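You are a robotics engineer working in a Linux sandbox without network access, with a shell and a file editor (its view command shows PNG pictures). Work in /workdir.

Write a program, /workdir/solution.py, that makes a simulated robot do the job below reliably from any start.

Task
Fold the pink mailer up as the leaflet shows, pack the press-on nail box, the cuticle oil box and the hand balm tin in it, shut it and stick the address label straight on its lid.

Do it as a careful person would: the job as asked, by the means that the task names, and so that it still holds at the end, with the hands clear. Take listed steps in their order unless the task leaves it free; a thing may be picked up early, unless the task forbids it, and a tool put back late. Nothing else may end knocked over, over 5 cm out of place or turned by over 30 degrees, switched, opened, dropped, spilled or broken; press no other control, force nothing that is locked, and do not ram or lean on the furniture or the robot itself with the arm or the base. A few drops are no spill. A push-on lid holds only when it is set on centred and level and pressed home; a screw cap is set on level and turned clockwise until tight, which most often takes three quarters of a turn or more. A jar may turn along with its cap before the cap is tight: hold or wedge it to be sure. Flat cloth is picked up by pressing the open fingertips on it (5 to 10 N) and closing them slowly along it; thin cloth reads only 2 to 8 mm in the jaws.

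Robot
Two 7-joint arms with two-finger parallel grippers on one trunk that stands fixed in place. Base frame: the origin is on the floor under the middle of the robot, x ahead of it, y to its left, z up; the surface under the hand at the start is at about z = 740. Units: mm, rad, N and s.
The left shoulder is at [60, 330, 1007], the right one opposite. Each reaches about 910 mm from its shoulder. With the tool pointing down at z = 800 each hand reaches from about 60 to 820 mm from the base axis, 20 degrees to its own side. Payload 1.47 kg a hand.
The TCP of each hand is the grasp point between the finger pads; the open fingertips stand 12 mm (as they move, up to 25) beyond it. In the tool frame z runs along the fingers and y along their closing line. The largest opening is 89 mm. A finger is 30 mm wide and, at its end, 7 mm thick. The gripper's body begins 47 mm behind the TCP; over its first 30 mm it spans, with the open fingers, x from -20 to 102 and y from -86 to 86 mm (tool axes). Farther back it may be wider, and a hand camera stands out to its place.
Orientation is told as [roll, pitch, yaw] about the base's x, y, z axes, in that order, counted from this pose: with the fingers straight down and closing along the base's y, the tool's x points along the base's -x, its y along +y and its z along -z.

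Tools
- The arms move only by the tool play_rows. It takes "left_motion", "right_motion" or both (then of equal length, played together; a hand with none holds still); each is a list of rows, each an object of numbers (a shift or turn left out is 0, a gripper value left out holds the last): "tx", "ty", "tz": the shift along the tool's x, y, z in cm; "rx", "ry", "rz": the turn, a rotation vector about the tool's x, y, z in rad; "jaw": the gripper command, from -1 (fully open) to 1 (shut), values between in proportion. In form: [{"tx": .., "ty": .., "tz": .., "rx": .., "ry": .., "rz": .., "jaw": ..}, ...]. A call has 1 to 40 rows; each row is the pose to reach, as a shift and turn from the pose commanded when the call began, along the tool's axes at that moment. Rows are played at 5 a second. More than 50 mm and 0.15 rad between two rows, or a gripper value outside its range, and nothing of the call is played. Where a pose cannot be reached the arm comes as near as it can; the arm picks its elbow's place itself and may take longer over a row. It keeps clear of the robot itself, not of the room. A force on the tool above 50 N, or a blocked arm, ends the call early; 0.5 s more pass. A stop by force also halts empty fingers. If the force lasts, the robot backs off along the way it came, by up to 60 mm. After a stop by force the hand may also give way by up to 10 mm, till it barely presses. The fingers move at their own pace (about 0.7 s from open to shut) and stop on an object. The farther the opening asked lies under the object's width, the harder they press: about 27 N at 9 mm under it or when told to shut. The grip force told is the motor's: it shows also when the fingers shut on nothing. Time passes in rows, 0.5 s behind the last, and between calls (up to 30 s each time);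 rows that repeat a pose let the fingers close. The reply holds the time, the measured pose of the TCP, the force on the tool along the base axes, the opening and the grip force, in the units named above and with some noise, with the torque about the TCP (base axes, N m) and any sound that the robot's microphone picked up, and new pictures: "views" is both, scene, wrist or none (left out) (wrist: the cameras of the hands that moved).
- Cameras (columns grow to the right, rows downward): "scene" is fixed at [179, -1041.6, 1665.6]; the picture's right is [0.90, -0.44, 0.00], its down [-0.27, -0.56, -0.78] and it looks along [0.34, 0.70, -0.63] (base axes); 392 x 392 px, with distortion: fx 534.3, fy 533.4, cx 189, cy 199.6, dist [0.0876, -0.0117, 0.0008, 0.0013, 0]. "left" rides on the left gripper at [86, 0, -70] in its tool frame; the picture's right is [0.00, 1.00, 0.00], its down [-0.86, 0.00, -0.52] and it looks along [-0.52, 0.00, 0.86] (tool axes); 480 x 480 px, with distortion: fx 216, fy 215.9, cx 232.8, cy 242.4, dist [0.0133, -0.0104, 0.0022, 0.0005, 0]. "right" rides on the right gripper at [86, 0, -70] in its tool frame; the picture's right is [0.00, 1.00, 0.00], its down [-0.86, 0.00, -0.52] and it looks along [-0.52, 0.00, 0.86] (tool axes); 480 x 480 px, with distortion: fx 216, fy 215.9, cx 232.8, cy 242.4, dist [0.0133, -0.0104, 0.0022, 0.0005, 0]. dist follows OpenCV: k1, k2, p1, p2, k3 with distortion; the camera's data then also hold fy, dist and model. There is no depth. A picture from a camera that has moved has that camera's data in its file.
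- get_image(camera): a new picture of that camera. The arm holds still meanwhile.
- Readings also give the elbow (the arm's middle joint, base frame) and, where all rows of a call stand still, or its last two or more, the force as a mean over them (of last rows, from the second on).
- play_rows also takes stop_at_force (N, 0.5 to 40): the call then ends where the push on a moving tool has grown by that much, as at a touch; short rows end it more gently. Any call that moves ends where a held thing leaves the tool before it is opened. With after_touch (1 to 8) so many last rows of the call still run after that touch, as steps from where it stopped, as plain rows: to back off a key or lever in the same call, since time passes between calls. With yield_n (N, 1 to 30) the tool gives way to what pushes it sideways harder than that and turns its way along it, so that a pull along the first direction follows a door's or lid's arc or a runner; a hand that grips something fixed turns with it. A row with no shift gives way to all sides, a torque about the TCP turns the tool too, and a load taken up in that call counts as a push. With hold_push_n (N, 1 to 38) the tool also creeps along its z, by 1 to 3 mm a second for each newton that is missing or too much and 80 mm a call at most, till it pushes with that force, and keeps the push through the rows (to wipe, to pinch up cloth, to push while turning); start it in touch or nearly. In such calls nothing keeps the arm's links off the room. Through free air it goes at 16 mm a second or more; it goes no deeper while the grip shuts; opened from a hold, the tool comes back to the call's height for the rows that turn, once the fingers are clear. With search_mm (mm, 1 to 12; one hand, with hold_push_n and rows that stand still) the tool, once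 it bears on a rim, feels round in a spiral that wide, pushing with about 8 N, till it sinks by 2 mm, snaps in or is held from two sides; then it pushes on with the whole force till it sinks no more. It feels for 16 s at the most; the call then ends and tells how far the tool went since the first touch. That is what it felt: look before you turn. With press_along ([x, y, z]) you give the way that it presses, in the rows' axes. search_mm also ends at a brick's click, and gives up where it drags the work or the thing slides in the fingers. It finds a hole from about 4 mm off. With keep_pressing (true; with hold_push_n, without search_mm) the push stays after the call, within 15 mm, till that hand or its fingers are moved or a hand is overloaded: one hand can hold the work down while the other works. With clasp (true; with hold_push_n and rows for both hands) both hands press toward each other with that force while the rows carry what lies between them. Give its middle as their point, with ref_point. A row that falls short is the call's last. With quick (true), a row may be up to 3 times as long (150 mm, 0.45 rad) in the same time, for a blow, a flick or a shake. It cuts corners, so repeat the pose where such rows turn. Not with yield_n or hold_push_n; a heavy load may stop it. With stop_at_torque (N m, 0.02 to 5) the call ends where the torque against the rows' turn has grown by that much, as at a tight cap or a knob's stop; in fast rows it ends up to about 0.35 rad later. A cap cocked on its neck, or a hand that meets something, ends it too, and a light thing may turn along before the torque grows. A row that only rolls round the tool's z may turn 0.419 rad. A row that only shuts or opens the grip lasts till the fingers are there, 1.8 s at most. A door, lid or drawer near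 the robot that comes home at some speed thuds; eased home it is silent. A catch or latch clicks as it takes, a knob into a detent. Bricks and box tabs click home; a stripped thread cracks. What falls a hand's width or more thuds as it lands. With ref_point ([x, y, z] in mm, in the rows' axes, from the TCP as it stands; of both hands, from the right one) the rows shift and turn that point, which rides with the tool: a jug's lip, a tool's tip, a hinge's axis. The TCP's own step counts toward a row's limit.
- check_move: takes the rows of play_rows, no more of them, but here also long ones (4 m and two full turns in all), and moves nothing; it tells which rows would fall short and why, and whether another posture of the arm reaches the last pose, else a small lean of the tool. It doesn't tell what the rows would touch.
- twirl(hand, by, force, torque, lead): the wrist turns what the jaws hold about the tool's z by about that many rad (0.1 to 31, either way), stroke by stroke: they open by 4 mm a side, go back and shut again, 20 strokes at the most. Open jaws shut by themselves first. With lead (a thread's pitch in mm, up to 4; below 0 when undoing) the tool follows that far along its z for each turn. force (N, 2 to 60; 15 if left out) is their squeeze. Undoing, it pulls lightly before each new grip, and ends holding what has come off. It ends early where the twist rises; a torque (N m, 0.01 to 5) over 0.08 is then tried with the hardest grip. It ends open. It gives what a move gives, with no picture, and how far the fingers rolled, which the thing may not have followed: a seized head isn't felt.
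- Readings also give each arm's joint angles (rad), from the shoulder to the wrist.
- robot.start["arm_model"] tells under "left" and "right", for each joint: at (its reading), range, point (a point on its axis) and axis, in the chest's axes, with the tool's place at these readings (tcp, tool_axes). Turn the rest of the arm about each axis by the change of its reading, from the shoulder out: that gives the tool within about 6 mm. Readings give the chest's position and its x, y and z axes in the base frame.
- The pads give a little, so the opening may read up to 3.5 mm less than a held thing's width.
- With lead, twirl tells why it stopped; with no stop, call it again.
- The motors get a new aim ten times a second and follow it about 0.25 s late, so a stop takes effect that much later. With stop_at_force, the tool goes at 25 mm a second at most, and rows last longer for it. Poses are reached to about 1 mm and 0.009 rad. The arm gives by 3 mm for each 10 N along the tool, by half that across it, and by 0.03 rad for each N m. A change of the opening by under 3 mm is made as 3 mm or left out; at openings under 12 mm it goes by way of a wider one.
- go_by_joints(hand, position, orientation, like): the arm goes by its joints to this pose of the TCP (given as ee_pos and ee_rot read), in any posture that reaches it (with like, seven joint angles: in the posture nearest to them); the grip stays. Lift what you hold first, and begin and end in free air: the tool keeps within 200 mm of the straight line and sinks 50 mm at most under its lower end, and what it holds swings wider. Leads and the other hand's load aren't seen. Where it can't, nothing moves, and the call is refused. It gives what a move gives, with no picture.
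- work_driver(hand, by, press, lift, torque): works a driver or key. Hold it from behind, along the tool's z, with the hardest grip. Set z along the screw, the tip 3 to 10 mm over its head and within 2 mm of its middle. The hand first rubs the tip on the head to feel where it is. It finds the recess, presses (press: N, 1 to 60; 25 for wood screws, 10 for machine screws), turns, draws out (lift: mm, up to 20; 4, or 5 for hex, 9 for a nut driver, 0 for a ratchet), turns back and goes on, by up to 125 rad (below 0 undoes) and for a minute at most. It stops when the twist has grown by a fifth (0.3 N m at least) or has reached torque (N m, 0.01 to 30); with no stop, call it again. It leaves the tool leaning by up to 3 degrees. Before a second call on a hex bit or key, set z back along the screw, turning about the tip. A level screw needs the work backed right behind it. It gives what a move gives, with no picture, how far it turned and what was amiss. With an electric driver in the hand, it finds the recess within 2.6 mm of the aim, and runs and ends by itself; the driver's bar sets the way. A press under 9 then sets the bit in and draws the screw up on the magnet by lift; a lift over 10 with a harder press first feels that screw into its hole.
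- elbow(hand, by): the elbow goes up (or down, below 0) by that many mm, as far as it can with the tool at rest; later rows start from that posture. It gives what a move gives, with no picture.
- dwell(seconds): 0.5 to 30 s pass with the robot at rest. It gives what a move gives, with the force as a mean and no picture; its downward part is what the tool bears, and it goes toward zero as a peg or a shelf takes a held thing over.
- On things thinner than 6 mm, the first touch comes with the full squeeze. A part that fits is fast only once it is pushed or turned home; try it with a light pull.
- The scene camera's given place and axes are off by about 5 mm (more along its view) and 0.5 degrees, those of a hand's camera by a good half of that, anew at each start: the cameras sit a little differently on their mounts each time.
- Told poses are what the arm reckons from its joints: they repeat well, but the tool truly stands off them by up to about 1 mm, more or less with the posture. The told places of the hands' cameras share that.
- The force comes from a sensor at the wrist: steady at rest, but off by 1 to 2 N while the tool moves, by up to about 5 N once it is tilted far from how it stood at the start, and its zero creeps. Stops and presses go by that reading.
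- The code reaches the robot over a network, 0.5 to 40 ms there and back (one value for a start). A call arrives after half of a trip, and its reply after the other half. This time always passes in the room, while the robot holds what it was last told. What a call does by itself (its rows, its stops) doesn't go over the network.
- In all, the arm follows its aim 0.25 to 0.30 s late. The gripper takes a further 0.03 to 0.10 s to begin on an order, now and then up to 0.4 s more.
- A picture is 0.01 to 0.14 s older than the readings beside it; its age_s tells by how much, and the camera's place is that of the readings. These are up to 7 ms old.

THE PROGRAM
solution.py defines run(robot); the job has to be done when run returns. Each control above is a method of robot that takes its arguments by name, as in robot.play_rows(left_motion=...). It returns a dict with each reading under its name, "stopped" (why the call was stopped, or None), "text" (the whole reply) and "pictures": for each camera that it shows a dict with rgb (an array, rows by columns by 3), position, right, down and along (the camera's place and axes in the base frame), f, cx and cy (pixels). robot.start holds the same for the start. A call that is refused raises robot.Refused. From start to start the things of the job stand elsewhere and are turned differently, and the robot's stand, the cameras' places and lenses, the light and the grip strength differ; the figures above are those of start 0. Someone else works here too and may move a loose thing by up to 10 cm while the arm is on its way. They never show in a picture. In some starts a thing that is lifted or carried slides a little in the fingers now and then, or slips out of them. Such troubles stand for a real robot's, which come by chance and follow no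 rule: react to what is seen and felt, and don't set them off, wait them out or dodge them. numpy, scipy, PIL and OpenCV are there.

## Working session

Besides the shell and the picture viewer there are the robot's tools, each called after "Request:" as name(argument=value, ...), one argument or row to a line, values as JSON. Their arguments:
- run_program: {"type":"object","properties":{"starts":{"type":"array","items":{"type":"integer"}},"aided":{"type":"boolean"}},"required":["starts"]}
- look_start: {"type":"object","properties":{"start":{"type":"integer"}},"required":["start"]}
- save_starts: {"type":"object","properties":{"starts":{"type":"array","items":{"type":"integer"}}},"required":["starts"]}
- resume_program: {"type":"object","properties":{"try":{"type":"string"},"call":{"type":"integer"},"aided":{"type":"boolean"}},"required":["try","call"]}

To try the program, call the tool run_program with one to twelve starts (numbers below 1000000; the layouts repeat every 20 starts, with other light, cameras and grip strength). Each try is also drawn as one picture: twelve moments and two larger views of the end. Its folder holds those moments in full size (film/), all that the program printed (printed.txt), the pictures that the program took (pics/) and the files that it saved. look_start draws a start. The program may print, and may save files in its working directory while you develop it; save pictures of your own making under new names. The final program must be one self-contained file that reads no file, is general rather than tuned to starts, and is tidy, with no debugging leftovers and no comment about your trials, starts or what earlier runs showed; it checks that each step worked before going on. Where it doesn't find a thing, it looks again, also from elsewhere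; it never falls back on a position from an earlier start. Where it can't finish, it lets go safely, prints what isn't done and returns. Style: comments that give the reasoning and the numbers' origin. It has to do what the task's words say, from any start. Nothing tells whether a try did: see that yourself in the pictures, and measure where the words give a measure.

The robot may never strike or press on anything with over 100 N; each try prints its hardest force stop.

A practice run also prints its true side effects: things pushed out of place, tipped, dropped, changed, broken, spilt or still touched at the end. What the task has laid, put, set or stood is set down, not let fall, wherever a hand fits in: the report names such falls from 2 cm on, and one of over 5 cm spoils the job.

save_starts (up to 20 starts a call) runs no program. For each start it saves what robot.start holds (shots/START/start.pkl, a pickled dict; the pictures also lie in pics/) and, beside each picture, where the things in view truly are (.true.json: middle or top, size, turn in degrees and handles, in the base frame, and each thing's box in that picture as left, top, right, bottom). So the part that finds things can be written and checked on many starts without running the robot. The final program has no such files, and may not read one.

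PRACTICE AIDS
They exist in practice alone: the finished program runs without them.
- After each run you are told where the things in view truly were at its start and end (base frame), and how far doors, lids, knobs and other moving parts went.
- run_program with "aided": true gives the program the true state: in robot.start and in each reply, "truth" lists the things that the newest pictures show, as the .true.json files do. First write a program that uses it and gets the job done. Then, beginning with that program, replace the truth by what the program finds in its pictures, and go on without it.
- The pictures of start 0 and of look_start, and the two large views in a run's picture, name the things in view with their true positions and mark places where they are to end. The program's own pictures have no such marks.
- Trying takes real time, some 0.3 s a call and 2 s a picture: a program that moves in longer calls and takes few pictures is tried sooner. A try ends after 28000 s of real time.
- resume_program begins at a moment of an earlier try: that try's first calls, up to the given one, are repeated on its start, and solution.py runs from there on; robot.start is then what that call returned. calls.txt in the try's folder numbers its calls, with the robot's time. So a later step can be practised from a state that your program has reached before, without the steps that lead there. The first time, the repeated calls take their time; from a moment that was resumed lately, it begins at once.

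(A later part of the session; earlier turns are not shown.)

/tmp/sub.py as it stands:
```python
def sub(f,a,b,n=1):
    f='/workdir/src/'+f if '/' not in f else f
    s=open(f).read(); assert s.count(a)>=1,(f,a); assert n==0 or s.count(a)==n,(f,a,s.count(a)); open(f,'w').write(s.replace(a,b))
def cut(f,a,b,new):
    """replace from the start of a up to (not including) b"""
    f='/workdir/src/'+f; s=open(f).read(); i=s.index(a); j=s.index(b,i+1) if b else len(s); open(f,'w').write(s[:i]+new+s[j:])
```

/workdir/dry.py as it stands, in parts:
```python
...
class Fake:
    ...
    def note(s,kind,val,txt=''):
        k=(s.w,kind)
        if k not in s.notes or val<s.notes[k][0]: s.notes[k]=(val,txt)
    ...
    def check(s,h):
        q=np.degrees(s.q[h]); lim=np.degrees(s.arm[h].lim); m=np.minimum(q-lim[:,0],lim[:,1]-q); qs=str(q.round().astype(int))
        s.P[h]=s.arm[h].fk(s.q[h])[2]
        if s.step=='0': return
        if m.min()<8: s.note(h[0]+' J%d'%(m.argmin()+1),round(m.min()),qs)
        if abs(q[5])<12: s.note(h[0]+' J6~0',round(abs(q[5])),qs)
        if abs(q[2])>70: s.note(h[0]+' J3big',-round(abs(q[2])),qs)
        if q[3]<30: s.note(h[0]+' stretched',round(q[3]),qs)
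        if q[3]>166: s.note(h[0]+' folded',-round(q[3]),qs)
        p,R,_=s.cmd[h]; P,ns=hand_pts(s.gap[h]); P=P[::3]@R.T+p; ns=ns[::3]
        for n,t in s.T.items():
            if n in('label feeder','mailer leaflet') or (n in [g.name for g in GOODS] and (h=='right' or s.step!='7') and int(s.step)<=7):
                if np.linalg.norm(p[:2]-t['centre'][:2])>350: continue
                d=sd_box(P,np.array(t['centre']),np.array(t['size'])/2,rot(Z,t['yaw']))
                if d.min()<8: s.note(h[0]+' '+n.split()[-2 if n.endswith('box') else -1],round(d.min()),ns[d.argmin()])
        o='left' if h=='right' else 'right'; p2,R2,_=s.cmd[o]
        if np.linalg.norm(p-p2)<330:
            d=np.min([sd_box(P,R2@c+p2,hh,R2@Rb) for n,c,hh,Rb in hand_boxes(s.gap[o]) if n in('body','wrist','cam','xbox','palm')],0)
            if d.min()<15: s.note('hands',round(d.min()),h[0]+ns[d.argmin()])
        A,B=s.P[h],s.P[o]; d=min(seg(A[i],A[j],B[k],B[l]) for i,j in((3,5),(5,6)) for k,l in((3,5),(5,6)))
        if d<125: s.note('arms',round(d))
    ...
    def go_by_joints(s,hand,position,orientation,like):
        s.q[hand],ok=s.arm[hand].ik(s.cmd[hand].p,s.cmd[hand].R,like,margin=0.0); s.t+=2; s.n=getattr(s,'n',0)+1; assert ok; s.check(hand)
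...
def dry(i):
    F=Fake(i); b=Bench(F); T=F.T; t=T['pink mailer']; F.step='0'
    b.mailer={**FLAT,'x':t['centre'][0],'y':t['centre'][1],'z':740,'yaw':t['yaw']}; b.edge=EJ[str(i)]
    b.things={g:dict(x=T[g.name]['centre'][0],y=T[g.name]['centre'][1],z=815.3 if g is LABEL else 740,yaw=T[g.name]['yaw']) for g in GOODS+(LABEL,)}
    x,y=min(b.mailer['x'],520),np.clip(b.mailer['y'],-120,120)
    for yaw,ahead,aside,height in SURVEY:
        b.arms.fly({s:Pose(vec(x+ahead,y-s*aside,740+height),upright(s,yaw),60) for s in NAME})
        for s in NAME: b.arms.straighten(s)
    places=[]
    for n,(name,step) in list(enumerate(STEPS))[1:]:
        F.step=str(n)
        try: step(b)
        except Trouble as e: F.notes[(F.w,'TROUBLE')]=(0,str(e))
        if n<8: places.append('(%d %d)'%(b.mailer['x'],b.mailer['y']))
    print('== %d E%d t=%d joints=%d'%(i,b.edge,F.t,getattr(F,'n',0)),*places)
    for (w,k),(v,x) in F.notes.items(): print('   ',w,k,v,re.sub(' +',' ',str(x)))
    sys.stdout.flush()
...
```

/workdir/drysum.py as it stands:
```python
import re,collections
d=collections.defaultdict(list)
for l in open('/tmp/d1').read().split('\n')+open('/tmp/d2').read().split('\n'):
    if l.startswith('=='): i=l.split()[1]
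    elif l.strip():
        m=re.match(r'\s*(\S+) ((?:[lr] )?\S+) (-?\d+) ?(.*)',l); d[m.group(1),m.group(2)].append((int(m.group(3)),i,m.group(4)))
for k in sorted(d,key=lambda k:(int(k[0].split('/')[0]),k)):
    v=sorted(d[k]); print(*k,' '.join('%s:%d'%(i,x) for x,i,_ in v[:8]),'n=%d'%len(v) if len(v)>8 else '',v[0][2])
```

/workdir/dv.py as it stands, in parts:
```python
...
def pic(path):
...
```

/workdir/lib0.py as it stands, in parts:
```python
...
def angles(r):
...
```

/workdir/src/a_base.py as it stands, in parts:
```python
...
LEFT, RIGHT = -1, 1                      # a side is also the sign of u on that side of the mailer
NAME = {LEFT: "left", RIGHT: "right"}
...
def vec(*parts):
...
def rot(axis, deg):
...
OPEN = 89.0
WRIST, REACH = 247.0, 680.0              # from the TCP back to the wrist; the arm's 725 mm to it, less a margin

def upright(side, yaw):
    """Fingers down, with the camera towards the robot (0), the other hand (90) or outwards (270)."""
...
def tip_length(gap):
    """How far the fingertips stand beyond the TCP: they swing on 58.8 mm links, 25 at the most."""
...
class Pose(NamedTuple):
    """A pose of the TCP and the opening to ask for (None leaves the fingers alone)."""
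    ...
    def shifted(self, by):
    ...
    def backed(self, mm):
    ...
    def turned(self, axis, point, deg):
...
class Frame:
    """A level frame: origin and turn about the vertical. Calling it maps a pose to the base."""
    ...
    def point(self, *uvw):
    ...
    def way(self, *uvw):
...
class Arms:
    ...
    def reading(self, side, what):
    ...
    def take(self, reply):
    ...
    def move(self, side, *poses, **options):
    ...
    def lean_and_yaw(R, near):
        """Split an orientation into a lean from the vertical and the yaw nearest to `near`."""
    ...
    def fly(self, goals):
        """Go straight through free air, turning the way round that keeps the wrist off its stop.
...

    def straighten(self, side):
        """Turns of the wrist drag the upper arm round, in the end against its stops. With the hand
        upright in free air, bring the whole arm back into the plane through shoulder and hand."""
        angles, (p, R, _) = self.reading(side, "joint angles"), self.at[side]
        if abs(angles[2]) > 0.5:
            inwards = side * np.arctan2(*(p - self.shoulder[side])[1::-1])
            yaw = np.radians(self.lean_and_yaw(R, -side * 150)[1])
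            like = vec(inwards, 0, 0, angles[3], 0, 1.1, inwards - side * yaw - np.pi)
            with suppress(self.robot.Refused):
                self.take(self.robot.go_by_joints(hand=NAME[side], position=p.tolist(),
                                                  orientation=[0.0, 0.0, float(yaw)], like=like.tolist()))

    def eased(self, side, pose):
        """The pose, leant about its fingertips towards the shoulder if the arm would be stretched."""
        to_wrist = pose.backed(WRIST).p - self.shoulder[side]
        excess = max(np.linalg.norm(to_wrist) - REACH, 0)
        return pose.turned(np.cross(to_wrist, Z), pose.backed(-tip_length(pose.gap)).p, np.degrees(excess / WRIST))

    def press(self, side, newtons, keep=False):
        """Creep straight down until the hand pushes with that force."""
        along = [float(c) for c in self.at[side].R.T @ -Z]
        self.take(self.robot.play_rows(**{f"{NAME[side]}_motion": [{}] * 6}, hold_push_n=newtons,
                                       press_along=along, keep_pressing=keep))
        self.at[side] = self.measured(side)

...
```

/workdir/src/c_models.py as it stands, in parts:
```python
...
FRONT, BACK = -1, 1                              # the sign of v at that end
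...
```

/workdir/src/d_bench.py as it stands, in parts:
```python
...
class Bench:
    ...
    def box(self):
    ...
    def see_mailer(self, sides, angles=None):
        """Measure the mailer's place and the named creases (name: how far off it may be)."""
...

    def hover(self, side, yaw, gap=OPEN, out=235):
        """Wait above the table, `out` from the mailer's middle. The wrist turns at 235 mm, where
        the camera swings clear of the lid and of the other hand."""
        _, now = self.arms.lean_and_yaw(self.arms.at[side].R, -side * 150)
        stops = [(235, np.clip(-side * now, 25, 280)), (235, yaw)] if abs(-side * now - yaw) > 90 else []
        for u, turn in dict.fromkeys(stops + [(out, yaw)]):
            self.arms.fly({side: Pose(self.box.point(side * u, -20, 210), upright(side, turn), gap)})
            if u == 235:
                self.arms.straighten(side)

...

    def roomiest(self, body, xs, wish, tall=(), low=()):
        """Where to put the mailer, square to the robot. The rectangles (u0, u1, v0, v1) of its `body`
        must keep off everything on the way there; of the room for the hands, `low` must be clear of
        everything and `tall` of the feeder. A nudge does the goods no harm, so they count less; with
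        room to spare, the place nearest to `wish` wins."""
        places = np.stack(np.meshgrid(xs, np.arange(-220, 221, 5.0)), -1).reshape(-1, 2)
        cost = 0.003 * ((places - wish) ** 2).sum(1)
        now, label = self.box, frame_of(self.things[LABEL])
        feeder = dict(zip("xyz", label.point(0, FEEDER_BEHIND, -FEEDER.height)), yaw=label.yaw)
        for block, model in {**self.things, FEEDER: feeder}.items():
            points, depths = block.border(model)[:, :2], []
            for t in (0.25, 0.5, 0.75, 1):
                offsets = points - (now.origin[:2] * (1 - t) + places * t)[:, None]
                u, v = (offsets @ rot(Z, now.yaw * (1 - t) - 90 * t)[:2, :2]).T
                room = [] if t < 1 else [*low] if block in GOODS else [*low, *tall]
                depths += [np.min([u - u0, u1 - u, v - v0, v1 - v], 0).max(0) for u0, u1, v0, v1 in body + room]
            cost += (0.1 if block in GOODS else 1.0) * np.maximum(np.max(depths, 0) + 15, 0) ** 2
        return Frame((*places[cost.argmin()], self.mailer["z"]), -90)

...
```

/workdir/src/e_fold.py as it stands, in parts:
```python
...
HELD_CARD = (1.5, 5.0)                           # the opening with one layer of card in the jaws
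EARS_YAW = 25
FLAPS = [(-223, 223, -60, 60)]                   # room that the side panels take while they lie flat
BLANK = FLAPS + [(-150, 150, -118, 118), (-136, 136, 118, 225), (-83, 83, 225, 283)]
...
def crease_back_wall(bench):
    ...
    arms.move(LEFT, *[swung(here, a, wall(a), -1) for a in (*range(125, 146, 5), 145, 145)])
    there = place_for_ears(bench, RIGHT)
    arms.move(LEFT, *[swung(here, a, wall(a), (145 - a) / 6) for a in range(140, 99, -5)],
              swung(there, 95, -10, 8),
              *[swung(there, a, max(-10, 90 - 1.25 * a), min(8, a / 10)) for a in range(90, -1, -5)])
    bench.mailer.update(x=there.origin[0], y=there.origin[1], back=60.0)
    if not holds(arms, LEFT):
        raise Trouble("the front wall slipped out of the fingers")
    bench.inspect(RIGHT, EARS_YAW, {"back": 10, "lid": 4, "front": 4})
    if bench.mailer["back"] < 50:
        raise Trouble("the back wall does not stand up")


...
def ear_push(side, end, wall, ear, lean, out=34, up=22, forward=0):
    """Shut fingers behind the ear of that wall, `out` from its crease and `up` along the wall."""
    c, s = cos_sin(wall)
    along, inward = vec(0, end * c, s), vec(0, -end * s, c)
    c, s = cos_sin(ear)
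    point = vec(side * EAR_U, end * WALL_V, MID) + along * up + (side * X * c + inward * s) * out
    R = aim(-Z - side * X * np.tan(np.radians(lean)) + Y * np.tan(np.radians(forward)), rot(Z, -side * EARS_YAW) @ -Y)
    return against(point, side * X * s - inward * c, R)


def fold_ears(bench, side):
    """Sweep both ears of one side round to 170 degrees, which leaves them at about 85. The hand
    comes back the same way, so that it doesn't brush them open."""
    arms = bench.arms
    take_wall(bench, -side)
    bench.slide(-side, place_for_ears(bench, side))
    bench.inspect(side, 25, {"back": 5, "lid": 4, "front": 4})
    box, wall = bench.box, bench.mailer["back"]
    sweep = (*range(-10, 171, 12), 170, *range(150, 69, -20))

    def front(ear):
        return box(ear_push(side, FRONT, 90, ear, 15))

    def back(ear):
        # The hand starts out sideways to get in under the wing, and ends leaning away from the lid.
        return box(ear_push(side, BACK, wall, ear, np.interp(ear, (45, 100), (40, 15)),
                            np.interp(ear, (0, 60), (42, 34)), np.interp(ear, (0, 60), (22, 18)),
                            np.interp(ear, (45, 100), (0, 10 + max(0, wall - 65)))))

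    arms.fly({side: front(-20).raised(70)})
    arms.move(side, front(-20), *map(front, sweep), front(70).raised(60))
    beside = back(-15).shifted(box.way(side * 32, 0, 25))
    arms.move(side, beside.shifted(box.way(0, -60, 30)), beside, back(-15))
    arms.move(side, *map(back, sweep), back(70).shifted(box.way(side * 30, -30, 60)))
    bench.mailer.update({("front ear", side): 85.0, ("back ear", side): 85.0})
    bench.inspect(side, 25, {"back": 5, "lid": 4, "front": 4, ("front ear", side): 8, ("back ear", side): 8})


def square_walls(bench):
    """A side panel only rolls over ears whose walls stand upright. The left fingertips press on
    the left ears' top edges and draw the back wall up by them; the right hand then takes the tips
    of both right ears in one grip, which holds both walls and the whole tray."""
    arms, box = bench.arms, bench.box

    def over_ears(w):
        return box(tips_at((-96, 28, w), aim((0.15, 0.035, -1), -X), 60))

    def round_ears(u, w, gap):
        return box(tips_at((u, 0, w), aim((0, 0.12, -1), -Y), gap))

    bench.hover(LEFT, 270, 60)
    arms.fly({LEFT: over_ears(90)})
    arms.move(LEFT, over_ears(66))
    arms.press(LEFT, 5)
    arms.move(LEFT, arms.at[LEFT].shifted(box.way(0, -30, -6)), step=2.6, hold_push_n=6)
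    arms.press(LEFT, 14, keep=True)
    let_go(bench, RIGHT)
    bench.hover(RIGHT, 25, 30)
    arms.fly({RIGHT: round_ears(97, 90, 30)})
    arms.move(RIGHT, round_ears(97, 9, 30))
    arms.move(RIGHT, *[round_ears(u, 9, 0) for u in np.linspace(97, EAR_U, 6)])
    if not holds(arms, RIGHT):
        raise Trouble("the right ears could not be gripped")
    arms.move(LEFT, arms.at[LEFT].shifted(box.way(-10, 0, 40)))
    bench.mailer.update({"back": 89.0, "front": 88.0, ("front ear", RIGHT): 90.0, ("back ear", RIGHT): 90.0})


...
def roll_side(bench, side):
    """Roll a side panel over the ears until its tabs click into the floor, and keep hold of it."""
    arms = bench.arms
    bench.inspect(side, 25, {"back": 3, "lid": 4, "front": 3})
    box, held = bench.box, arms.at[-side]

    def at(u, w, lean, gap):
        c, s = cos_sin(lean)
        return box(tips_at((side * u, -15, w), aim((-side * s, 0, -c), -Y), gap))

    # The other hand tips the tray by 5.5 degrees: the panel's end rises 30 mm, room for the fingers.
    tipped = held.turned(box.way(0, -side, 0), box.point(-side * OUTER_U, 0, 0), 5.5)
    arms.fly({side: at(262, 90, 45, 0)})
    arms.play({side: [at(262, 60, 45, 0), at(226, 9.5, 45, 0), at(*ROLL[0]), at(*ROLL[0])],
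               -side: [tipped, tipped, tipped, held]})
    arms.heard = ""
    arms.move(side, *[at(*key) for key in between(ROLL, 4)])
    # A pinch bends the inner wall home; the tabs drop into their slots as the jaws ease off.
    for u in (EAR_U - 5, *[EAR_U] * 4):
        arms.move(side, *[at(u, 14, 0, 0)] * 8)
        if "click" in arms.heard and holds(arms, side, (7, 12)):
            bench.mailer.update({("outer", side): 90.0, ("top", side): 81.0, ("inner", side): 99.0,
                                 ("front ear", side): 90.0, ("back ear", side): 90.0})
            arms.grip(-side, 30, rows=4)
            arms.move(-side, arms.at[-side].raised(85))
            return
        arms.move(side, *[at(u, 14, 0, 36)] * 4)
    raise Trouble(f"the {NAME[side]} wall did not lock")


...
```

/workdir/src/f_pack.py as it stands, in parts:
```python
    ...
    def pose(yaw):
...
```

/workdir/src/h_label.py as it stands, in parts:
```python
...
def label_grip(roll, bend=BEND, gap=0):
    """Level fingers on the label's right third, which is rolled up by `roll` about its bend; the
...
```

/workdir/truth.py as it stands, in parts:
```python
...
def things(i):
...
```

```bash
cd /workdir; python3 lc.py 065_16 "==== STEP 3" 68 | grep -v '^FIT' | sed 's/F\[[^]]*\] w[^ ]* //g; s/ T .*//' | cut -c1-170
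```

```text
==== STEP 3 fold the right ears in call 58
ROOM [398.   95.  740.3]
#59 slide:675 t=108.7  l3   |l[339 137 798] q[13 -8 18 159 49 26 77] |r[380 -45 951] q[63 -7 -21 127 -3 60 -111]
#60 fold_ears:889/inspect/hover/fly t=110.2  r1  
#63 fold_ears:902/fly t=111.9  r4   |r[312 -31 858] q[70 -12 -24 152 12 28 -144]
#64 fold_ears:903 t=117.8  r26   |r[367 -31 847] q[73 -2 -32 144 21 30 -157]
#65 fold_ears:905 t=121.4  r7   |r[490 -52 766] q[134 -62 -117 129 -45 17 -139]
#66 fold_ears:906 t=127.1  r25   |r[414 -65 854] q[115 -42 -92 146 -46 23 -121]
#67 fold_ears:908/inspect/hover/fly t=128.7  r5   |r[379 -45 950] q[117 -21 -69 127 -23 63 -95]
==== STEP 4 fold the left ears in call 69
#70 hand_over:858/hover/fly t=130.2  r3   |r[379 -140 950] q[98 -37 -59 136 -34 70 -96]
#71 hand_over:858/hover/fly t=137.2  r32  
#72 hand_over:859/fly t=138.7  r5   |r[341 34 855] q[65 1 -15 141 31 26 114]
#73 hand_over:860 t=139.7  r2   |r[341 55 799] q[64 12 -11 138 46 19 102]
#74 hand_over:861/grip t=141.7  r5   |r[340 55 798] q[64 12 -10 138 46 20 102]
#75 let_go:869/grip t=144.0  l4   |l[339 137 798] q[13 -7 18 159 50 27 76]
#76 let_go:870 t=145.1  l2   |l[340 161 864] q[8 -23 15 159 38 43 84]
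ROOM [398.  -80.  740.3]
#77 slide:675 t=148.1  r11   |r[340 -120 799] q[52 -7 -18 159 44 21 83]
#78 fold_ears:889/inspect/hover/fly t=150.0  l3   |l[378 154 950] q[-1 -22 27 139 11 61 110]
#79 fold_ears:889/inspect/hover/fly t=157.8  l32  
#80 fold_ears:889/inspect/hover/fly t=159.7  l3   |l[379 60 949] q[41 -9 0 129 0 59 -114]
#83 fold_ears:902/fly t=162.2  l4   |l[314 49 856] q[49 -12 -5 154 20 30 -152]
#84 fold_ears:903 t=167.9  l26   |l[370 47 846] q[47 -3 -8 145 22 30 -160]
#85 fold_ears:905 t=171.8  l7   |l[494 67 765] q[129 -66 -115 129 -49 22 -138]
#86 fold_ears:906 t=177.4  l25   |l[415 82 852] q[112 -44 -92 147 -46 25 -124]
#87 fold_ears:908/inspect/hover/fly t=178.9  l5   |l[382 61 949] q[113 -24 -67 128 -24 64 -96]
==== STEP 5 roll the left side wall call 89
#90 square_walls:923/hover/fly t=180.4  l3   |l[383 155 949] q[95 -39 -58 137 -34 70 -98]
#91 square_walls:923/hover/fly t=187.4  l32  
#92 square_walls:924/fly t=188.8  l4   |l[429 19 850] q[53 8 -15 130 13 36 118]
#93 square_walls:925 t=189.5  l1   |l[429 20 826] q[53 11 -14 131 15 32 116]
#94 square_walls:926/press t=191.3  l6 push=5 keepFalse  |l[430 19 823] q[53 12 -14 131 16 31 116]
#95 square_walls:927 t=194.3  l12 push=6  |l[402 19 818] q[55 9 -13 137 14 28 119]
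#96 square_walls:928/press t=196.0  l6 push=14 keepTrue  |l[402 18 816] q[55 9 -13 137 14 27 119] |r[340 -119 798] q[51 -6 -18 159 44 21 83]
#97 let_go:869/grip t=197.6  r4   |r[340 -119 800] q[51 -7 -18 159 43 21 84]
#98 let_go:870 t=198.6  r2   |r[340 -143 865] q[44 -23 -19 161 19 34 101]
#99 square_walls:930/hover/fly t=200.2  r5   |r[378 -314 951] q[23 -31 -18 147 -10 63 102]
#100 square_walls:930/hover/fly t=207.2  r32  
#101 square_walls:931/fly t=208.6  r4   |r[397 -176 855] q[103 -46 -75 147 -59 59 -110]
#102 square_walls:932 t=209.5  r2   |r[397 -175 774] q[116 -42 -96 148 -72 46 -103]
#103 square_walls:933 t=211.7  r6   |r[397 -174 774] q[116 -42 -96 148 -72 46 -102]
#104 square_walls:936 t=212.4  l1  !! stopped in row 1 (left hand): the held thing left the tool |l[399 30 846] q[54 4 -14 137 11 33 121]
#105 square_walls:936 t=213.2  l1   |l[403 28 855] q[54 3 -14 137 10 33 121]
#106 roll_side:950/inspect/hover/fly t=214.6  l4   |l[382 157 950] q[46 -20 -16 139 -6 60 122]
#107 roll_side:950/inspect/hover/fly t=221.5  l32  
#108 roll_side:950/inspect/hover/fly t=222.9  l3   |l[381 62 950] q[107 -20 -63 129 -20 62 -99]
#111 roll_side:959/fly t=225.2  l7   |l[392 201 847] q[81 -69 -94 153 -40 41 -156]
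#112 roll_side:960 t=226.7  l5r5   |l[392 145 767] q[102 -66 -114 151 -52 21 -149]
#113 roll_side:963 t=235.0  l36   |l[389 8 781] q[164 -34 -119 128 -45 44 -105]
#114 roll_side:966 t=237.2  l8   |l[390 12 781] q[163 -32 -119 129 -43 42 -107]
#115 roll_side:973 t=239.6  l4   |l[389 12 778] q[164 -33 -120 129 -44 42 -106]
#116 roll_side:966 t=241.7  l8  !! heard: click, click |l[388 17 779] q[163 -32 -119 129 -44 42 -106]
#117 roll_side:970/grip t=243.3  r4   |r[396 -173 774] q[116 -42 -96 148 -72 46 -102]
#118 roll_side:971 t=244.3  r2   |r[397 -173 860] q[102 -45 -74 147 -58 59 -110]
==== STEP 6 roll the right side wall call 118
ROOM [403.   60.  740.3]
#119 slide:675 t=246.7  l9   |l[388 155 779] q[127 -21 -103 147 -39 34 -124]
#120 roll_side:950/inspect/hover/fly t=248.6  r4   |r[385 -80 952] q[116 -35 -69 129 -34 69 -89]
#123 roll_side:959/fly t=251.0  r7   |r[385 -221 848] q[75 -83 -94 153 -54 51 -146]
#124 roll_side:960 t=252.8  r5l5   |r[386 -165 768] q[90 -83 -111 151 -72 36 -138]
#125 roll_side:963 t=259.6  r36  !! stopped in row 30 (right hand): the held thing left the tool |r[388 -28 798] q[140 -57 -98 133 -68 56 -94]
```

```bash
cd /workdir; python3 - <<'E'
exec(open('/tmp/sub.py').read())
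cut('a_base.py','    def straighten','    def eased','''    def spread(self, side):
        """With the hand upright in free air, swing the elbow some 35 degrees outwards. There it keeps
        off the other arm, and the joints have room to lean the hand; turns of the wrist drag it away."""
        angles, (p, R, _) = np.degrees(self.reading(side, "joint angles")), self.at[side]
        if not (25 < angles[1] < 60 and 50 < angles[2] < 125):
            inwards = side * np.degrees(np.arctan2(*(p - self.shoulder[side])[1::-1]))
            _, yaw = self.lean_and_yaw(R, -side * 150)
            like = vec(inwards - 90, 35, 95, angles[3], -35, 72, inwards - side * yaw - 165)
            with suppress(self.robot.Refused):
                self.take(self.robot.go_by_joints(hand=NAME[side], position=p.tolist(), like=np.radians(like).tolist(),
                                                  orientation=[0.0, 0.0, float(np.radians(yaw))]))

''')
sub('d_bench.py','straighten','spread',2)
sub('/workdir/dry.py','straighten','spread')
sub('/workdir/dry.py',"        if abs(q[2])>70: s.note(h[0]+' J3big',-round(abs(q[2])),qs)\n","        if q[1]<5: s.note(h[0]+' J2low',round(q[1]),qs)\n")
sub('/workdir/dry.py',"if d.min()<8:","if d.min()<(3 if s.step=='10' else 8):")
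E
cat > dry.sh <<'E'
export OMP_NUM_THREADS=1; python3 dry.py 0 1 2 3 4 5 6 7 8 9 > /tmp/d1 & python3 dry.py 10 11 12 13 14 15 16 17 18 19 > /tmp/d2; wait; python3 drysum.py
E
sh dry.sh | cut -c1-150;  cat /tmp/d1 /tmp/d2 | grep "==" | cut -c1-28 | tr '\n' ' '
```

```text
1/hover:88 l J2low 19:-19 9:-19 0:-16 4:-14 1:-3 10:-2 6:1 11:2 n=11 [ -3 -19 30 136 11 61 110]
1/hover:88 l J3 16:7  [-109 18 168 158 -52 36 11]
1/push_to_edge:44 l J7 19:0  [ 1 25 43 105 -20 65 175]
1/push_to_edge:48 l J7 19:0 15:3 12:7  [ 6 27 36 107 -20 59 175]
1/push_to_edge:51 l J7 19:0 15:2 12:6  [ 16 33 24 109 -20 49 175]
1/raise_front_wall:119 l J2low 0:-28 11:-23 9:-23 6:-18 19:-15 8:-15 12:-14 2:-14 n=17 [-50 -28 117 142 -21 15 3]
1/raise_front_wall:119 l J3 16:1  [-105 -1 174 153 -69 32 40]
1/raise_front_wall:121 l J2low 0:-41 11:-39 9:-39 6:-36 8:-33 12:-32 19:-32 14:-31 n=17 [-62 -41 130 139 -17 5 4]
1/raise_front_wall:121 l J3 16:2  [-106 -9 173 151 -78 29 50]
1/raise_front_wall:121 l J6~0 0:4 11:5 9:5 6:8 17:11 14:12 8:12  [-68 -41 132 137 -18 4 2]
1/take_wall:73 l J7 4:8  [ -9 43 57 121 -47 27 167]
2/slide:119 l J6~0 12:9 18:9 2:9 8:9 7:10 16:11 19:11  [-28 18 75 152 -21 9 154]
2/slide:119 l J7 1:6 10:6 4:6  [-31 34 71 142 -50 20 169]
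2/slide:119 l folded 16:-167  [-80 22 110 167 -19 12 137]
3/fold_ears:210 r folded 19:-167  [-116 50 125 167 -34 47 -112]
3/fold_ears:211 r folded 19:-170 7:-168 12:-167  [-106 32 109 170 -39 25 -114]
3/fold_ears:213 r feeder 7:-8 17:-5 5:-1  xbox
3/fold_ears:214 r J6~0 16:7 12:11 19:11 7:11  [ -36 33 61 142 -24 7 -116]
3/fold_ears:214 r feeder 7:-6 17:-3 5:2  xbox
4/fold_ears:214 l J6~0 16:9 12:11 7:11  [ -38 33 62 142 -28 9 -113]
4/hover:88 r J3 19:0 7:2 12:3 2:7  [-170 31 175 148 -3 63 96]
4/take_wall:73 r J6~0 12:12 7:12  [-57 21 86 158 -17 12 134]
5/hover:88 l J2low 1:1 10:3  [-71 1 99 120 -2 60 27]
5/roll_side:268 l J7 13:7  [-103 73 81 141 -39 52 -168]
5/roll_side:268 l nail 19:3 8:3  knuckle+
5/roll_side:271 l J6~0 19:5 9:6 12:8 16:8 11:9 8:9 7:10 15:11 n=14 [ -44 64 67 136 -50 5 -129]
5/roll_side:279 r J2low 16:-22 12:-18 7:-18 11:4  [ -29 -22 57 151 25 38 -172]
5/roll_side:279 r J7 12:2 16:3 7:3  [ -36 -18 60 148 22 37 -173]
6/hover:88 r J2low 16:-29 7:-26 12:-20 3:-5 18:3  [ -31 -29 60 133 27 65 -142]
6/roll_side:267 r J2low 16:-55 7:-55 12:-54  [ 72 -55 -89 156 -18 39 -175]
6/roll_side:267 r J7 12:0 16:0 19:0 7:0 9:0 10:1 0:2 14:2 n=17 [ -32 -14 48 139 38 52 -175]
6/roll_side:268 r J2low 12:-58 7:-57 16:-56  [ 102 -58 -112 146 -23 23 -174]
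6/roll_side:268 r J7 0:0 10:0 12:0 16:0 19:0 7:0 9:0 11:1 n=18 [ -92 57 79 146 -22 36 -175]
6/roll_side:271 r J1 12:1 7:5 16:6  [ 174 -26 -136 126 -29 38 -122]
6/roll_side:271 r J2low 12:-59 16:-58 7:-58  [ 111 -59 -103 147 -18 16 -165]
6/roll_side:271 r J6~0 18:4 3:5 16:6 7:8 13:9 2:9 12:11 5:11 n=15 [ -52 58 71 145 -20 4 -157]
6/roll_side:271 r J7 0:4 10:4 12:4 16:4 19:4 7:4 9:4 11:5 n=14 [ -77 57 69 147 -24 22 -171]
6/roll_side:274 r J1 12:2 7:5 16:6  [ 173 -26 -136 127 -30 38 -122]
6/roll_side:274 r J2low 12:-26 7:-22 16:-20  [ 173 -26 -136 127 -30 38 -122]
6/roll_side:278 l nail 19:3  pad+
7/hover:88 l J2low 2:-30 18:-27 13:-22 16:-17 8:-17 6:-16 9:-14 15:-11 n=9 [-81 -30 127 107 21 57 -93]
7/hover:88 r J1 19:0 4:4  [-175 27 166 145 -7 62 63]
7/hover:88 r J2low 2:-34 18:-33 15:-29 5:-28 6:-28 19:-27 14:-26 17:-26 n=16 [ -39 -34 37 144 22 66 -171]
7/hover:88 r J3 18:4 2:4  [-164 28 171 146 -5 62 100]
7/hover:88 r J7 0:0 1:0 10:0 11:0 12:0 8:0 9:0 19:1 n=14 [ -44 -17 56 141 19 50 -175]
7/locate:47 l J2low 6:-32 15:-29 13:-21 2:-6 16:-2  [-105 -32 106 116 31 66 -34]
7/locate:47 l stretched 1:27  [ 9 72 49 27 -52 85 -125]
7/pick:60 l J2low 6:-39 15:-37 13:-30 2:-23 16:-22 7:-17  [-113 -39 118 119 40 57 -38]
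7/pick:61 l J2low 6:-41 15:-40 13:-33 2:-27 16:-26 7:-22  [-115 -41 121 119 42 54 -40]
7/pick:63 l J2low 6:-41 15:-40 13:-33 2:-27 16:-26 7:-22  [-115 -41 121 119 42 54 -40]
7/place_tray:19 r J2low 16:-20 7:-20 12:-12 19:-2  [ 165 -20 -130 135 -28 34 -124]
7/place_tray:19 r J7 19:6  [ -58 -2 73 155 5 26 -169]
7/place_tray:20 r J2low 2:-18 19:-17 18:-15 16:-13 8:-13 7:-12 9:-12 0:-11 n=18 [ -32 -18 59 145 21 46 -170]
7/place_tray:20 r J7 19:0 9:0 8:1 0:3 11:3 12:4 2:5 1:6 n=9 [ -25 -11 41 154 13 36 -175]
7/put_in:82 l J2low 6:-38 15:-37 13:-30 2:-23 16:-21 7:-16  [-112 -38 117 119 39 57 -38]
7/put_in:83 l J2low 6:-36 15:-35 13:-27 2:-20 16:-19 7:-14  [-111 -36 117 121 38 55 -44]
7/put_in:86 l J2low 2:-43 18:-40 13:-36 16:-32 6:-28 15:-24 7:-21  [-87 -43 134 99 28 54 -87]
7/put_in:86 l SHORT 2:0  [-52 0 89 138 -12 43 -79]
7/put_in:89 l J2low 2:-47 18:-44 13:-40 16:-36 6:-33 15:-29 7:-27  [-88 -47 136 100 30 51 -88]
7/put_in:91 l J2low 2:-47 18:-44 13:-40 16:-36 6:-33 15:-29 7:-27  [-88 -47 136 100 30 51 -88]
7/put_in:92 l J2low 2:-42 18:-40 13:-35 16:-31 6:-27 15:-23 7:-21  [-86 -42 133 100 27 55 -87]
7/slide:119 r J1 12:2 7:5 16:7  [ 173 -26 -136 127 -29 38 -122]
7/slide:119 r J2low 12:-26 7:-22 16:-20 19:-3  [ 173 -26 -136 127 -29 38 -122]
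7/slide:119 r J7 19:5  [ -57 -3 73 155 6 26 -170]
8/crease_lid:70 l J2low 13:-31 16:-26  [-100 -31 116 86 28 81 105]
8/crease_lid:70 r J2low 7:-30 15:-28 3:-28 1:-27 14:-26 17:-26 5:-25 6:-25 n=17 [-100 -30 116 86 27 81 104]
8/crease_lid:71 l J2low 13:-32 16:-28  [-99 -32 117 92 30 74 103]
8/crease_lid:71 r J2low 7:-32 1:-29 15:-29 3:-29 14:-28 17:-28 5:-27 6:-27 n=17 [-99 -32 117 93 29 74 103]
8/crease_lid:78 l J2low 13:-35  [-128 -35 124 107 65 91 37]
8/crease_lid:78 r J2low 1:-41 7:-35  [-161 -41 133 83 55 108 33]
8/fold_wing:52 l J2low 13:-18 16:-10  [-124 -18 115 117 63 79 53]
8/fold_wing:52 r J2low 1:-31 7:-19 5:-6 8:-5 0:-4 11:-4 12:-4 6:-4 n=10 [-156 -31 126 99 61 95 45]
8/fold_wing:54 l J2low 13:-25 16:-9  [-123 -25 121 120 73 73 50]
8/fold_wing:54 r J2low 1:-32 7:-25 5:-3 8:5  [-150 -32 129 106 66 86 44]
8/fold_wing:55 l J2low 13:-34 16:-1  [-135 -34 122 99 61 100 38]
8/fold_wing:55 r J2low 1:-42 7:-34  [-163 -42 134 81 55 109 33]
8/fold_wing:56 l J2low 13:-35  [-132 -35 123 103 63 96 37]
8/fold_wing:56 r J2low 1:-40 7:-35  [-158 -40 134 88 55 104 31]
8/hover:88 l J2low 4:4  [-82 4 119 122 -4 60 129]
9/hover:88 l J2low 16:-40 13:-39  [-50 -40 55 139 34 70 74]
9/hover:88 r J2low 5:-40 7:-40 6:-38 1:-36 0:-35 11:-35 12:-35 8:-34 n=11 [-62 -40 58 137 35 71 66]
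9/shut_lid:118 r J2low 5:-49 0:-46 11:-46 12:-46 8:-46 9:-45 18:-42 2:-41 n=10 [-131 -49 129 57 42 125 100]
9/shut_lid:120 r J2low 5:-50 0:-48 11:-48 12:-48 8:-48 9:-46 18:-44 2:-43 n=10 [-128 -50 128 65 42 118 97]
9/shut_lid:121 r J2low 5:-25 8:-20 18:-19 2:-19 11:-18 0:-17 12:-17 9:-10  [-70 -25 106 134 35 45 102]
9/shut_lid:123 r J2low 5:-24 8:-20 18:-19 2:-19 0:-17 11:-17 12:-16 9:-8  [-70 -24 106 134 34 45 102]
9/shut_lid:125 r J2low 5:-23 2:-20 18:-19 8:-19 0:-15 11:-15 12:-15 9:-9  [-67 -23 103 133 32 46 103]
9/shut_lid:126 r J2low 5:-23 2:-18 8:-18 18:-17 0:-14 11:-14 12:-13 9:-1  [-67 -23 103 133 32 46 103]
9/shut_lid:127 r J2low 5:-23 2:-19 18:-18 8:-18 0:-14 11:-14 12:-13 9:-7  [-67 -23 102 133 31 46 104]
9/shut_lid:128 r J2low 2:-25 18:-23 8:-23 5:-20 0:-19 11:-19 12:-19 9:-19  [-33 -25 67 136 27 57 106]
10/peel_label:38 r J2low 18:-31 2:-31 8:-24 0:-23 11:-23 12:-23 5:-23 9:-22  [-28 -31 43 141 22 65 83]
10/peel_label:43 r J2low 2:-8 18:-7 12:0 9:0 0:2 11:3 8:4  [-29 -8 16 127 10 63 -26]
10/peel_label:50 r J2 19:1 6:1 16:3 14:5 7:5 13:7 15:8 4:8  [-113 117 83 100 -28 91 -2]
10/peel_label:50 r SHORT 3:-29  [-32 103 67 8 0 139 -25]
10/peel_label:50 r stretched 3:8  [-32 99 73 8 0 140 -19]
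10/peel_label:51 r J2 19:1 6:1 16:3 14:5 7:5 13:7 15:8 4:8  [-113 117 83 100 -28 91 -2]
10/peel_label:51 r SHORT 3:-2  [-38 100 67 23 0 132 -25]
10/peel_label:51 r stretched 3:23  [-38 100 67 23 0 132 -25]
10/peel_label:56 r J2 19:3 6:4 16:5 14:7 7:7  [-113 115 83 102 -30 90 -1]
10/peel_label:56 r J4 3:0  [-24 100 65 -3 -5 140 -30]
10/peel_label:56 r SHORT 3:-52  [-17 84 104 -3 -63 137 -32]
10/peel_label:56 r stretched 3:-3  [-24 100 65 -3 -5 140 -30]
10/peel_label:58 r J4 3:0  [-17 79 108 -3 -65 140 -28]
10/peel_label:58 r SHORT 3:-49  [-17 79 108 -3 -65 140 -28]
10/peel_label:58 r stretched 3:-3  [-17 79 108 -3 -65 140 -28]
10/stick_label:69 r J2 19:6  [-120 112 72 147 -43 64 16]
10/stick_label:69 r J4 3:0  [-16 81 114 -3 -65 138 -23]
10/stick_label:69 r SHORT 3:-198  [ -3 100 153 -3 -73 123 -13]
10/stick_label:69 r stretched 3:-3  [-16 81 114 -3 -65 138 -23]
10/stick_label:83 r J2 19:6 6:8  [-120 112 70 147 -44 63 14]
10/stick_label:83 r J4 3:0  [ -3 101 156 -3 -76 123 -15]
10/stick_label:83 r SHORT 3:-196  [ -3 101 156 -3 -76 123 -15]
10/stick_label:83 r stretched 3:-3  [ -3 101 156 -3 -76 123 -15]
10/stick_label:84 r J2 19:6 6:8  [-119 112 65 145 -46 63 11]
10/stick_label:84 r J2low 18:-2 2:-1  [-13 -2 24 153 77 51 -53]
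10/stick_label:84 r J4 3:0  [ -3 106 161 -3 -81 121 -19]
10/stick_label:84 r SHORT 3:-202  [ 5 91 146 -3 -91 118 -1]
10/stick_label:84 r stretched 3:-3  [ -3 106 161 -3 -81 121 -19]
10/stick_label:88 r J2low 18:-1 2:-1  [-13 -1 24 153 77 51 -53]
10/stick_label:88 r J4 3:0  [ 7 89 140 -3 -90 118 2]
10/stick_label:88 r SHORT 3:-201  [ 7 89 140 -3 -90 118 2]
10/stick_label:88 r stretched 3:-3  [ 7 89 140 -3 -90 118 2]
10/stick_label:90 r J2low 18:-7 2:-6 11:2 8:2 0:3 12:3 9:3  [-16 -7 21 154 71 57 -50]
10/stick_label:90 r J4 3:0  [ 6 89 139 -3 -88 119 2]
10/stick_label:90 r SHORT 3:-204  [ 3 86 138 -3 -88 122 2]
10/stick_label:90 r stretched 3:-3  [ 6 89 139 -3 -88 119 2]
10/stick_label:91 r J2low 18:-27 2:-26 8:-19 11:-18 0:-17 12:-16 9:-15  [-21 -27 13 147 56 80 -31]
10/stick_label:91 r J4 3:0  [ 2 81 138 -3 -88 126 6]
10/stick_label:91 r SHORT 3:-204  [ 2 81 138 -3 -88 126 6]
10/stick_label:91 r stretched 3:-3  [ 2 81 138 -3 -88 126 6]
10/stick_label:96 l J7 19:7  [ 7 47 56 101 -41 38 168]
== 0 E381 t=486 joints=23 (4 == 1 E425 t=487 joints=22 (5 == 2 E328 t=493 joints=25 (4 == 3 E383 t=494 joints=21 (4 == 4 E377 t=490 joints=22 (4 == 5 E378 t=500 joints=22 (4 == 6 E380 t=489 joints=22 (4 == 7 E330 t=501 joints=27 (4 == 8 E333 t=493 joints=25 (4 == 9 E377 t=484 joints=22 (4 == 10 E429 t=489 joints=23 ( == 11 E375 t=491 joints=23 ( == 12 E327 t=502 joints=26 ( == 13 E380 t=501 joints=23 ( == 14 E376 t=483 joints=22 ( == 15 E378 t=494 joints=22 ( == 16 E330 t=513 joints=29 ( == 17 E380 t=485 joints=22 ( == 18 E334 t=492 joints=25 ( == 19 E327 t=514 joints=27 ( 
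```

```bash
cd /workdir; python3 - <<'E'
exec(open('/tmp/sub.py').read())
cut('a_base.py','    def spread','    def press','''    def set_elbow(self, side, spread=False):
        """Turns of the wrist drag the upper arm round, in the end against its stops. With the hand
        upright in free air, bring the elbow back over the line to the hand, or `spread` it 35 degrees
        outwards, which the wrist needs to lean out with its camera towards the robot."""
        angles, (p, R, _) = np.degrees(self.reading(side, "joint angles")), self.at[side]
        if abs(angles[2] - 90 * spread) > 30 or spread and angles[1] < 25:
            inwards = side * np.degrees(np.arctan2(*(p - self.shoulder[side])[1::-1]))
            _, yaw = self.lean_and_yaw(R, -side * 150)
            like = vec(inwards, 0, 0, angles[3], 0, 65, inwards - side * yaw - 180)
            like += spread * vec(-90, 35, 95, 0, -35, 7, 15)
            with suppress(self.robot.Refused):
                self.take(self.robot.go_by_joints(hand=NAME[side], position=p.tolist(), like=np.radians(like).tolist(),
                                                  orientation=[0.0, 0.0, float(np.radians(yaw))]))

    def eased(self, side, pose):
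        """The pose, leant about its fingertips if the arm would be stretched or folded up."""
        to_wrist = pose.backed(WRIST).p - self.shoulder[side]
        excess = np.linalg.norm(to_wrist) - np.clip(np.linalg.norm(to_wrist), *REACH)
        return pose.turned(np.cross(to_wrist, Z), pose.backed(-tip_length(pose.gap)).p,
                           max(np.degrees(excess / WRIST), -14))

''')
sub('a_base.py','''WRIST, REACH = 247.0, 680.0              # from the TCP back to the wrist; the arm's 725 mm to it, less a margin''',
'''WRIST = 247.0                            # from the TCP back to the wrist
REACH = 340.0, 680.0                     # from the shoulder to the wrist, with a margin to both ends''')
sub('d_bench.py','self.arms.spread(side)\n                views','self.arms.set_elbow(side)\n                views')
cut('d_bench.py','    def hover','    def roomiest','''    def hover(self, side, yaw, gap=OPEN, spread=False):
        """Wait above the table, 235 mm beside the mailer's middle. There the camera swings clear of
        the lid and of the other hand when the wrist turns."""
        _, now = self.arms.lean_and_yaw(self.arms.at[side].R, -side * 150)
        for turn in ([np.clip(-side * now, 25, 280)] if abs(-side * now - yaw) > 90 else []) + [yaw]:
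            self.arms.fly({side: Pose(self.box.point(side * 235, -20, 210), upright(side, turn), gap)})
        self.arms.set_elbow(side, spread)

    def inspect(self, side, yaw, angles, spread=False):
        """Bring that hand's camera close and measure the mailer with both cameras."""
        self.hover(side, yaw, spread=spread)
        self.arms.move(side, self.arms.at[side].shifted(self.box.way(-side * 95, 0, 0)))
        return self.see_mailer([side, -side], angles)

''')
sub('e_fold.py','EARS_YAW = 25\n','')
sub('e_fold.py','rot(Z, -side * EARS_YAW) @ -Y)','-Y)')
sub('e_fold.py','bench.inspect(RIGHT, EARS_YAW, {"back": 10, "lid": 4, "front": 4})','bench.inspect(RIGHT, 25, {"back": 10, "lid": 4, "front": 4}, spread=True)')
sub('e_fold.py','bench.inspect(side, 25, {"back": 5, "lid": 4, "front": 4})','bench.inspect(side, 25, {"back": 5, "lid": 4, "front": 4}, spread=True)')
sub('e_fold.py','bench.inspect(side, 25, {"back": 3, "lid": 4, "front": 3})','bench.inspect(side, 25, {"back": 3, "lid": 4, "front": 3}, spread=True)')
sub('e_fold.py','bench.hover(RIGHT, 25, 30)','bench.hover(RIGHT, 25, 30, spread=True)')
sub('e_fold.py','return box(ear_push(side, FRONT, 90, ear, 15))','return arms.eased(side, box(ear_push(side, FRONT, 90, ear, 15)))')
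sub('e_fold.py','''    bench.inspect(side, 25, {"back": 5, "lid": 4, "front": 4, ("front ear", side): 8, ("back ear", side): 8})
''','''    bench.inspect(side, 25, {"back": 5, "lid": 4, "front": 4}, spread=True)
''')
sub('/workdir/dry.py','arms.spread(s)','arms.set_elbow(s)')
sub('/workdir/dry.py',"        if q[1]<5: s.note(h[0]+' J2low',round(q[1]),qs)\n","")
sub('/workdir/dry.py',"abs(q[5])<12","abs(q[5])<6")
E
python3 - <<'E'
exec(open('/workdir/dv.py').read())
for i in range(20):
    t=things(i)['address label']; F=Frame(t['centre'],t['yaw']); d=lambda P:np.linalg.norm(F(P).backed(WRIST).p-vec(60,-330,1007))
    print(i,t['centre'][:2],t['yaw'],round(d(label_grip(0).backed(35))),round(d(label_grip(40))),end=' | ')
E
sh dry.sh | grep -v '^10/stick' | cut -c1-150
```

```text
0 [532.0, -436.0] -99.0 618 529 | 1 [614.0, -435.0] -96.0 688 606 | 2 [481.0, -393.0] -83.0 625 520 | 3 [553.0, -314.0] -61.0 725 620 | 4 [558.0, -429.0] -95.0 649 560 | 5 [590.0, -250.0] -82.0 639 560 | 6 [538.0, -340.0] -96.0 574 491 | 7 [531.0, -294.0] -85.0 596 507 | 8 [537.0, -437.0] -92.0 654 560 | 9 [527.0, -396.0] -91.0 625 531 | 10 [656.0, -427.0] -103.0 677 609 | 11 [538.0, -395.0] -90.0 636 543 | 12 [524.0, -391.0] -86.0 641 544 | 13 [544.0, -252.0] -71.0 652 558 | 14 [601.0, -344.0] -95.0 628 552 | 15 [556.0, -308.0] -80.0 646 555 | 16 [517.0, -253.0] -77.0 602 510 | 17 [602.0, -306.0] -78.0 693 604 | 18 [484.0, -355.0] -74.0 639 532 | 19 [482.0, -438.0] -100.0 585 489 | 1/raise_front_wall:118 l J6~0 13:5  [-30 -29 96 160 -14 5 -6]
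1/raise_front_wall:118 l folded 16:-169 13:-166  [ 17 -34 30 169 8 28 -53]
1/raise_front_wall:120 l J6~0 13:0 16:0 7:3  [-67 -27 113 148 -21 0 -16]
3/fold_ears:212 r J7 10:5 0:7 1:7 19:7 8:7  [ -69 68 70 111 -30 48 -170]
3/fold_ears:212 r feeder 17:1 7:1 5:3  xbox
3/fold_ears:213 r J7 10:7  [ -65 69 67 113 -32 43 -168]
3/fold_ears:213 r feeder 17:2 7:2 5:5  xbox
4/hover:87 r J3 19:1 7:2 12:3 2:8  [-170 31 174 148 -3 63 96]
5/roll_side:267 l J7 13:7  [-103 73 81 141 -39 52 -168]
5/roll_side:267 l nail 19:3 8:3  knuckle+
5/roll_side:270 l J6~0 19:5 9:6  [ -43 64 67 136 -47 5 -131]
5/roll_side:278 r J7 12:2 16:3 7:3  [ -36 -18 60 148 22 37 -173]
6/hover:87 r J7 12:6 16:6 7:6  [ -36 -21 59 145 23 44 -169]
6/roll_side:277 l nail 19:3  pad+
7/hover:87 r J1 19:0  [-175 27 166 145 -7 62 86]
7/hover:87 r J3 18:3 2:6  [-165 28 172 146 -4 62 100]
7/pick:60 l J7 17:6  [ 13 9 -14 143 1 21 -169]
7/pick:61 l J7 17:4  [ 13 13 -12 143 4 16 -171]
7/pick:63 l J7 17:4  [ 13 13 -12 143 4 16 -171]
7/put_in:82 l J7 17:6  [ 14 8 -14 143 1 22 -169]
10/peel_label:50 r SHORT 3:-26  [-41 99 66 25 0 131 -25]
10/peel_label:50 r stretched 3:8  [-32 101 69 8 1 140 -22]
10/peel_label:51 r SHORT 3:-2  [-38 100 67 23 0 132 -25]
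10/peel_label:51 r stretched 3:23  [-38 100 67 23 0 132 -25]
10/peel_label:56 r J4 3:0  [-24 100 65 -3 -5 140 -30]
10/peel_label:56 r SHORT 3:-52  [-17 84 104 -3 -63 137 -32]
10/peel_label:56 r stretched 3:-3  [-24 100 65 -3 -5 140 -30]
10/peel_label:58 r J4 3:0  [-17 79 108 -3 -65 140 -28]
10/peel_label:58 r SHORT 3:-49  [-17 79 108 -3 -65 140 -28]
10/peel_label:58 r stretched 3:-3  [-17 79 108 -3 -65 140 -28]
```

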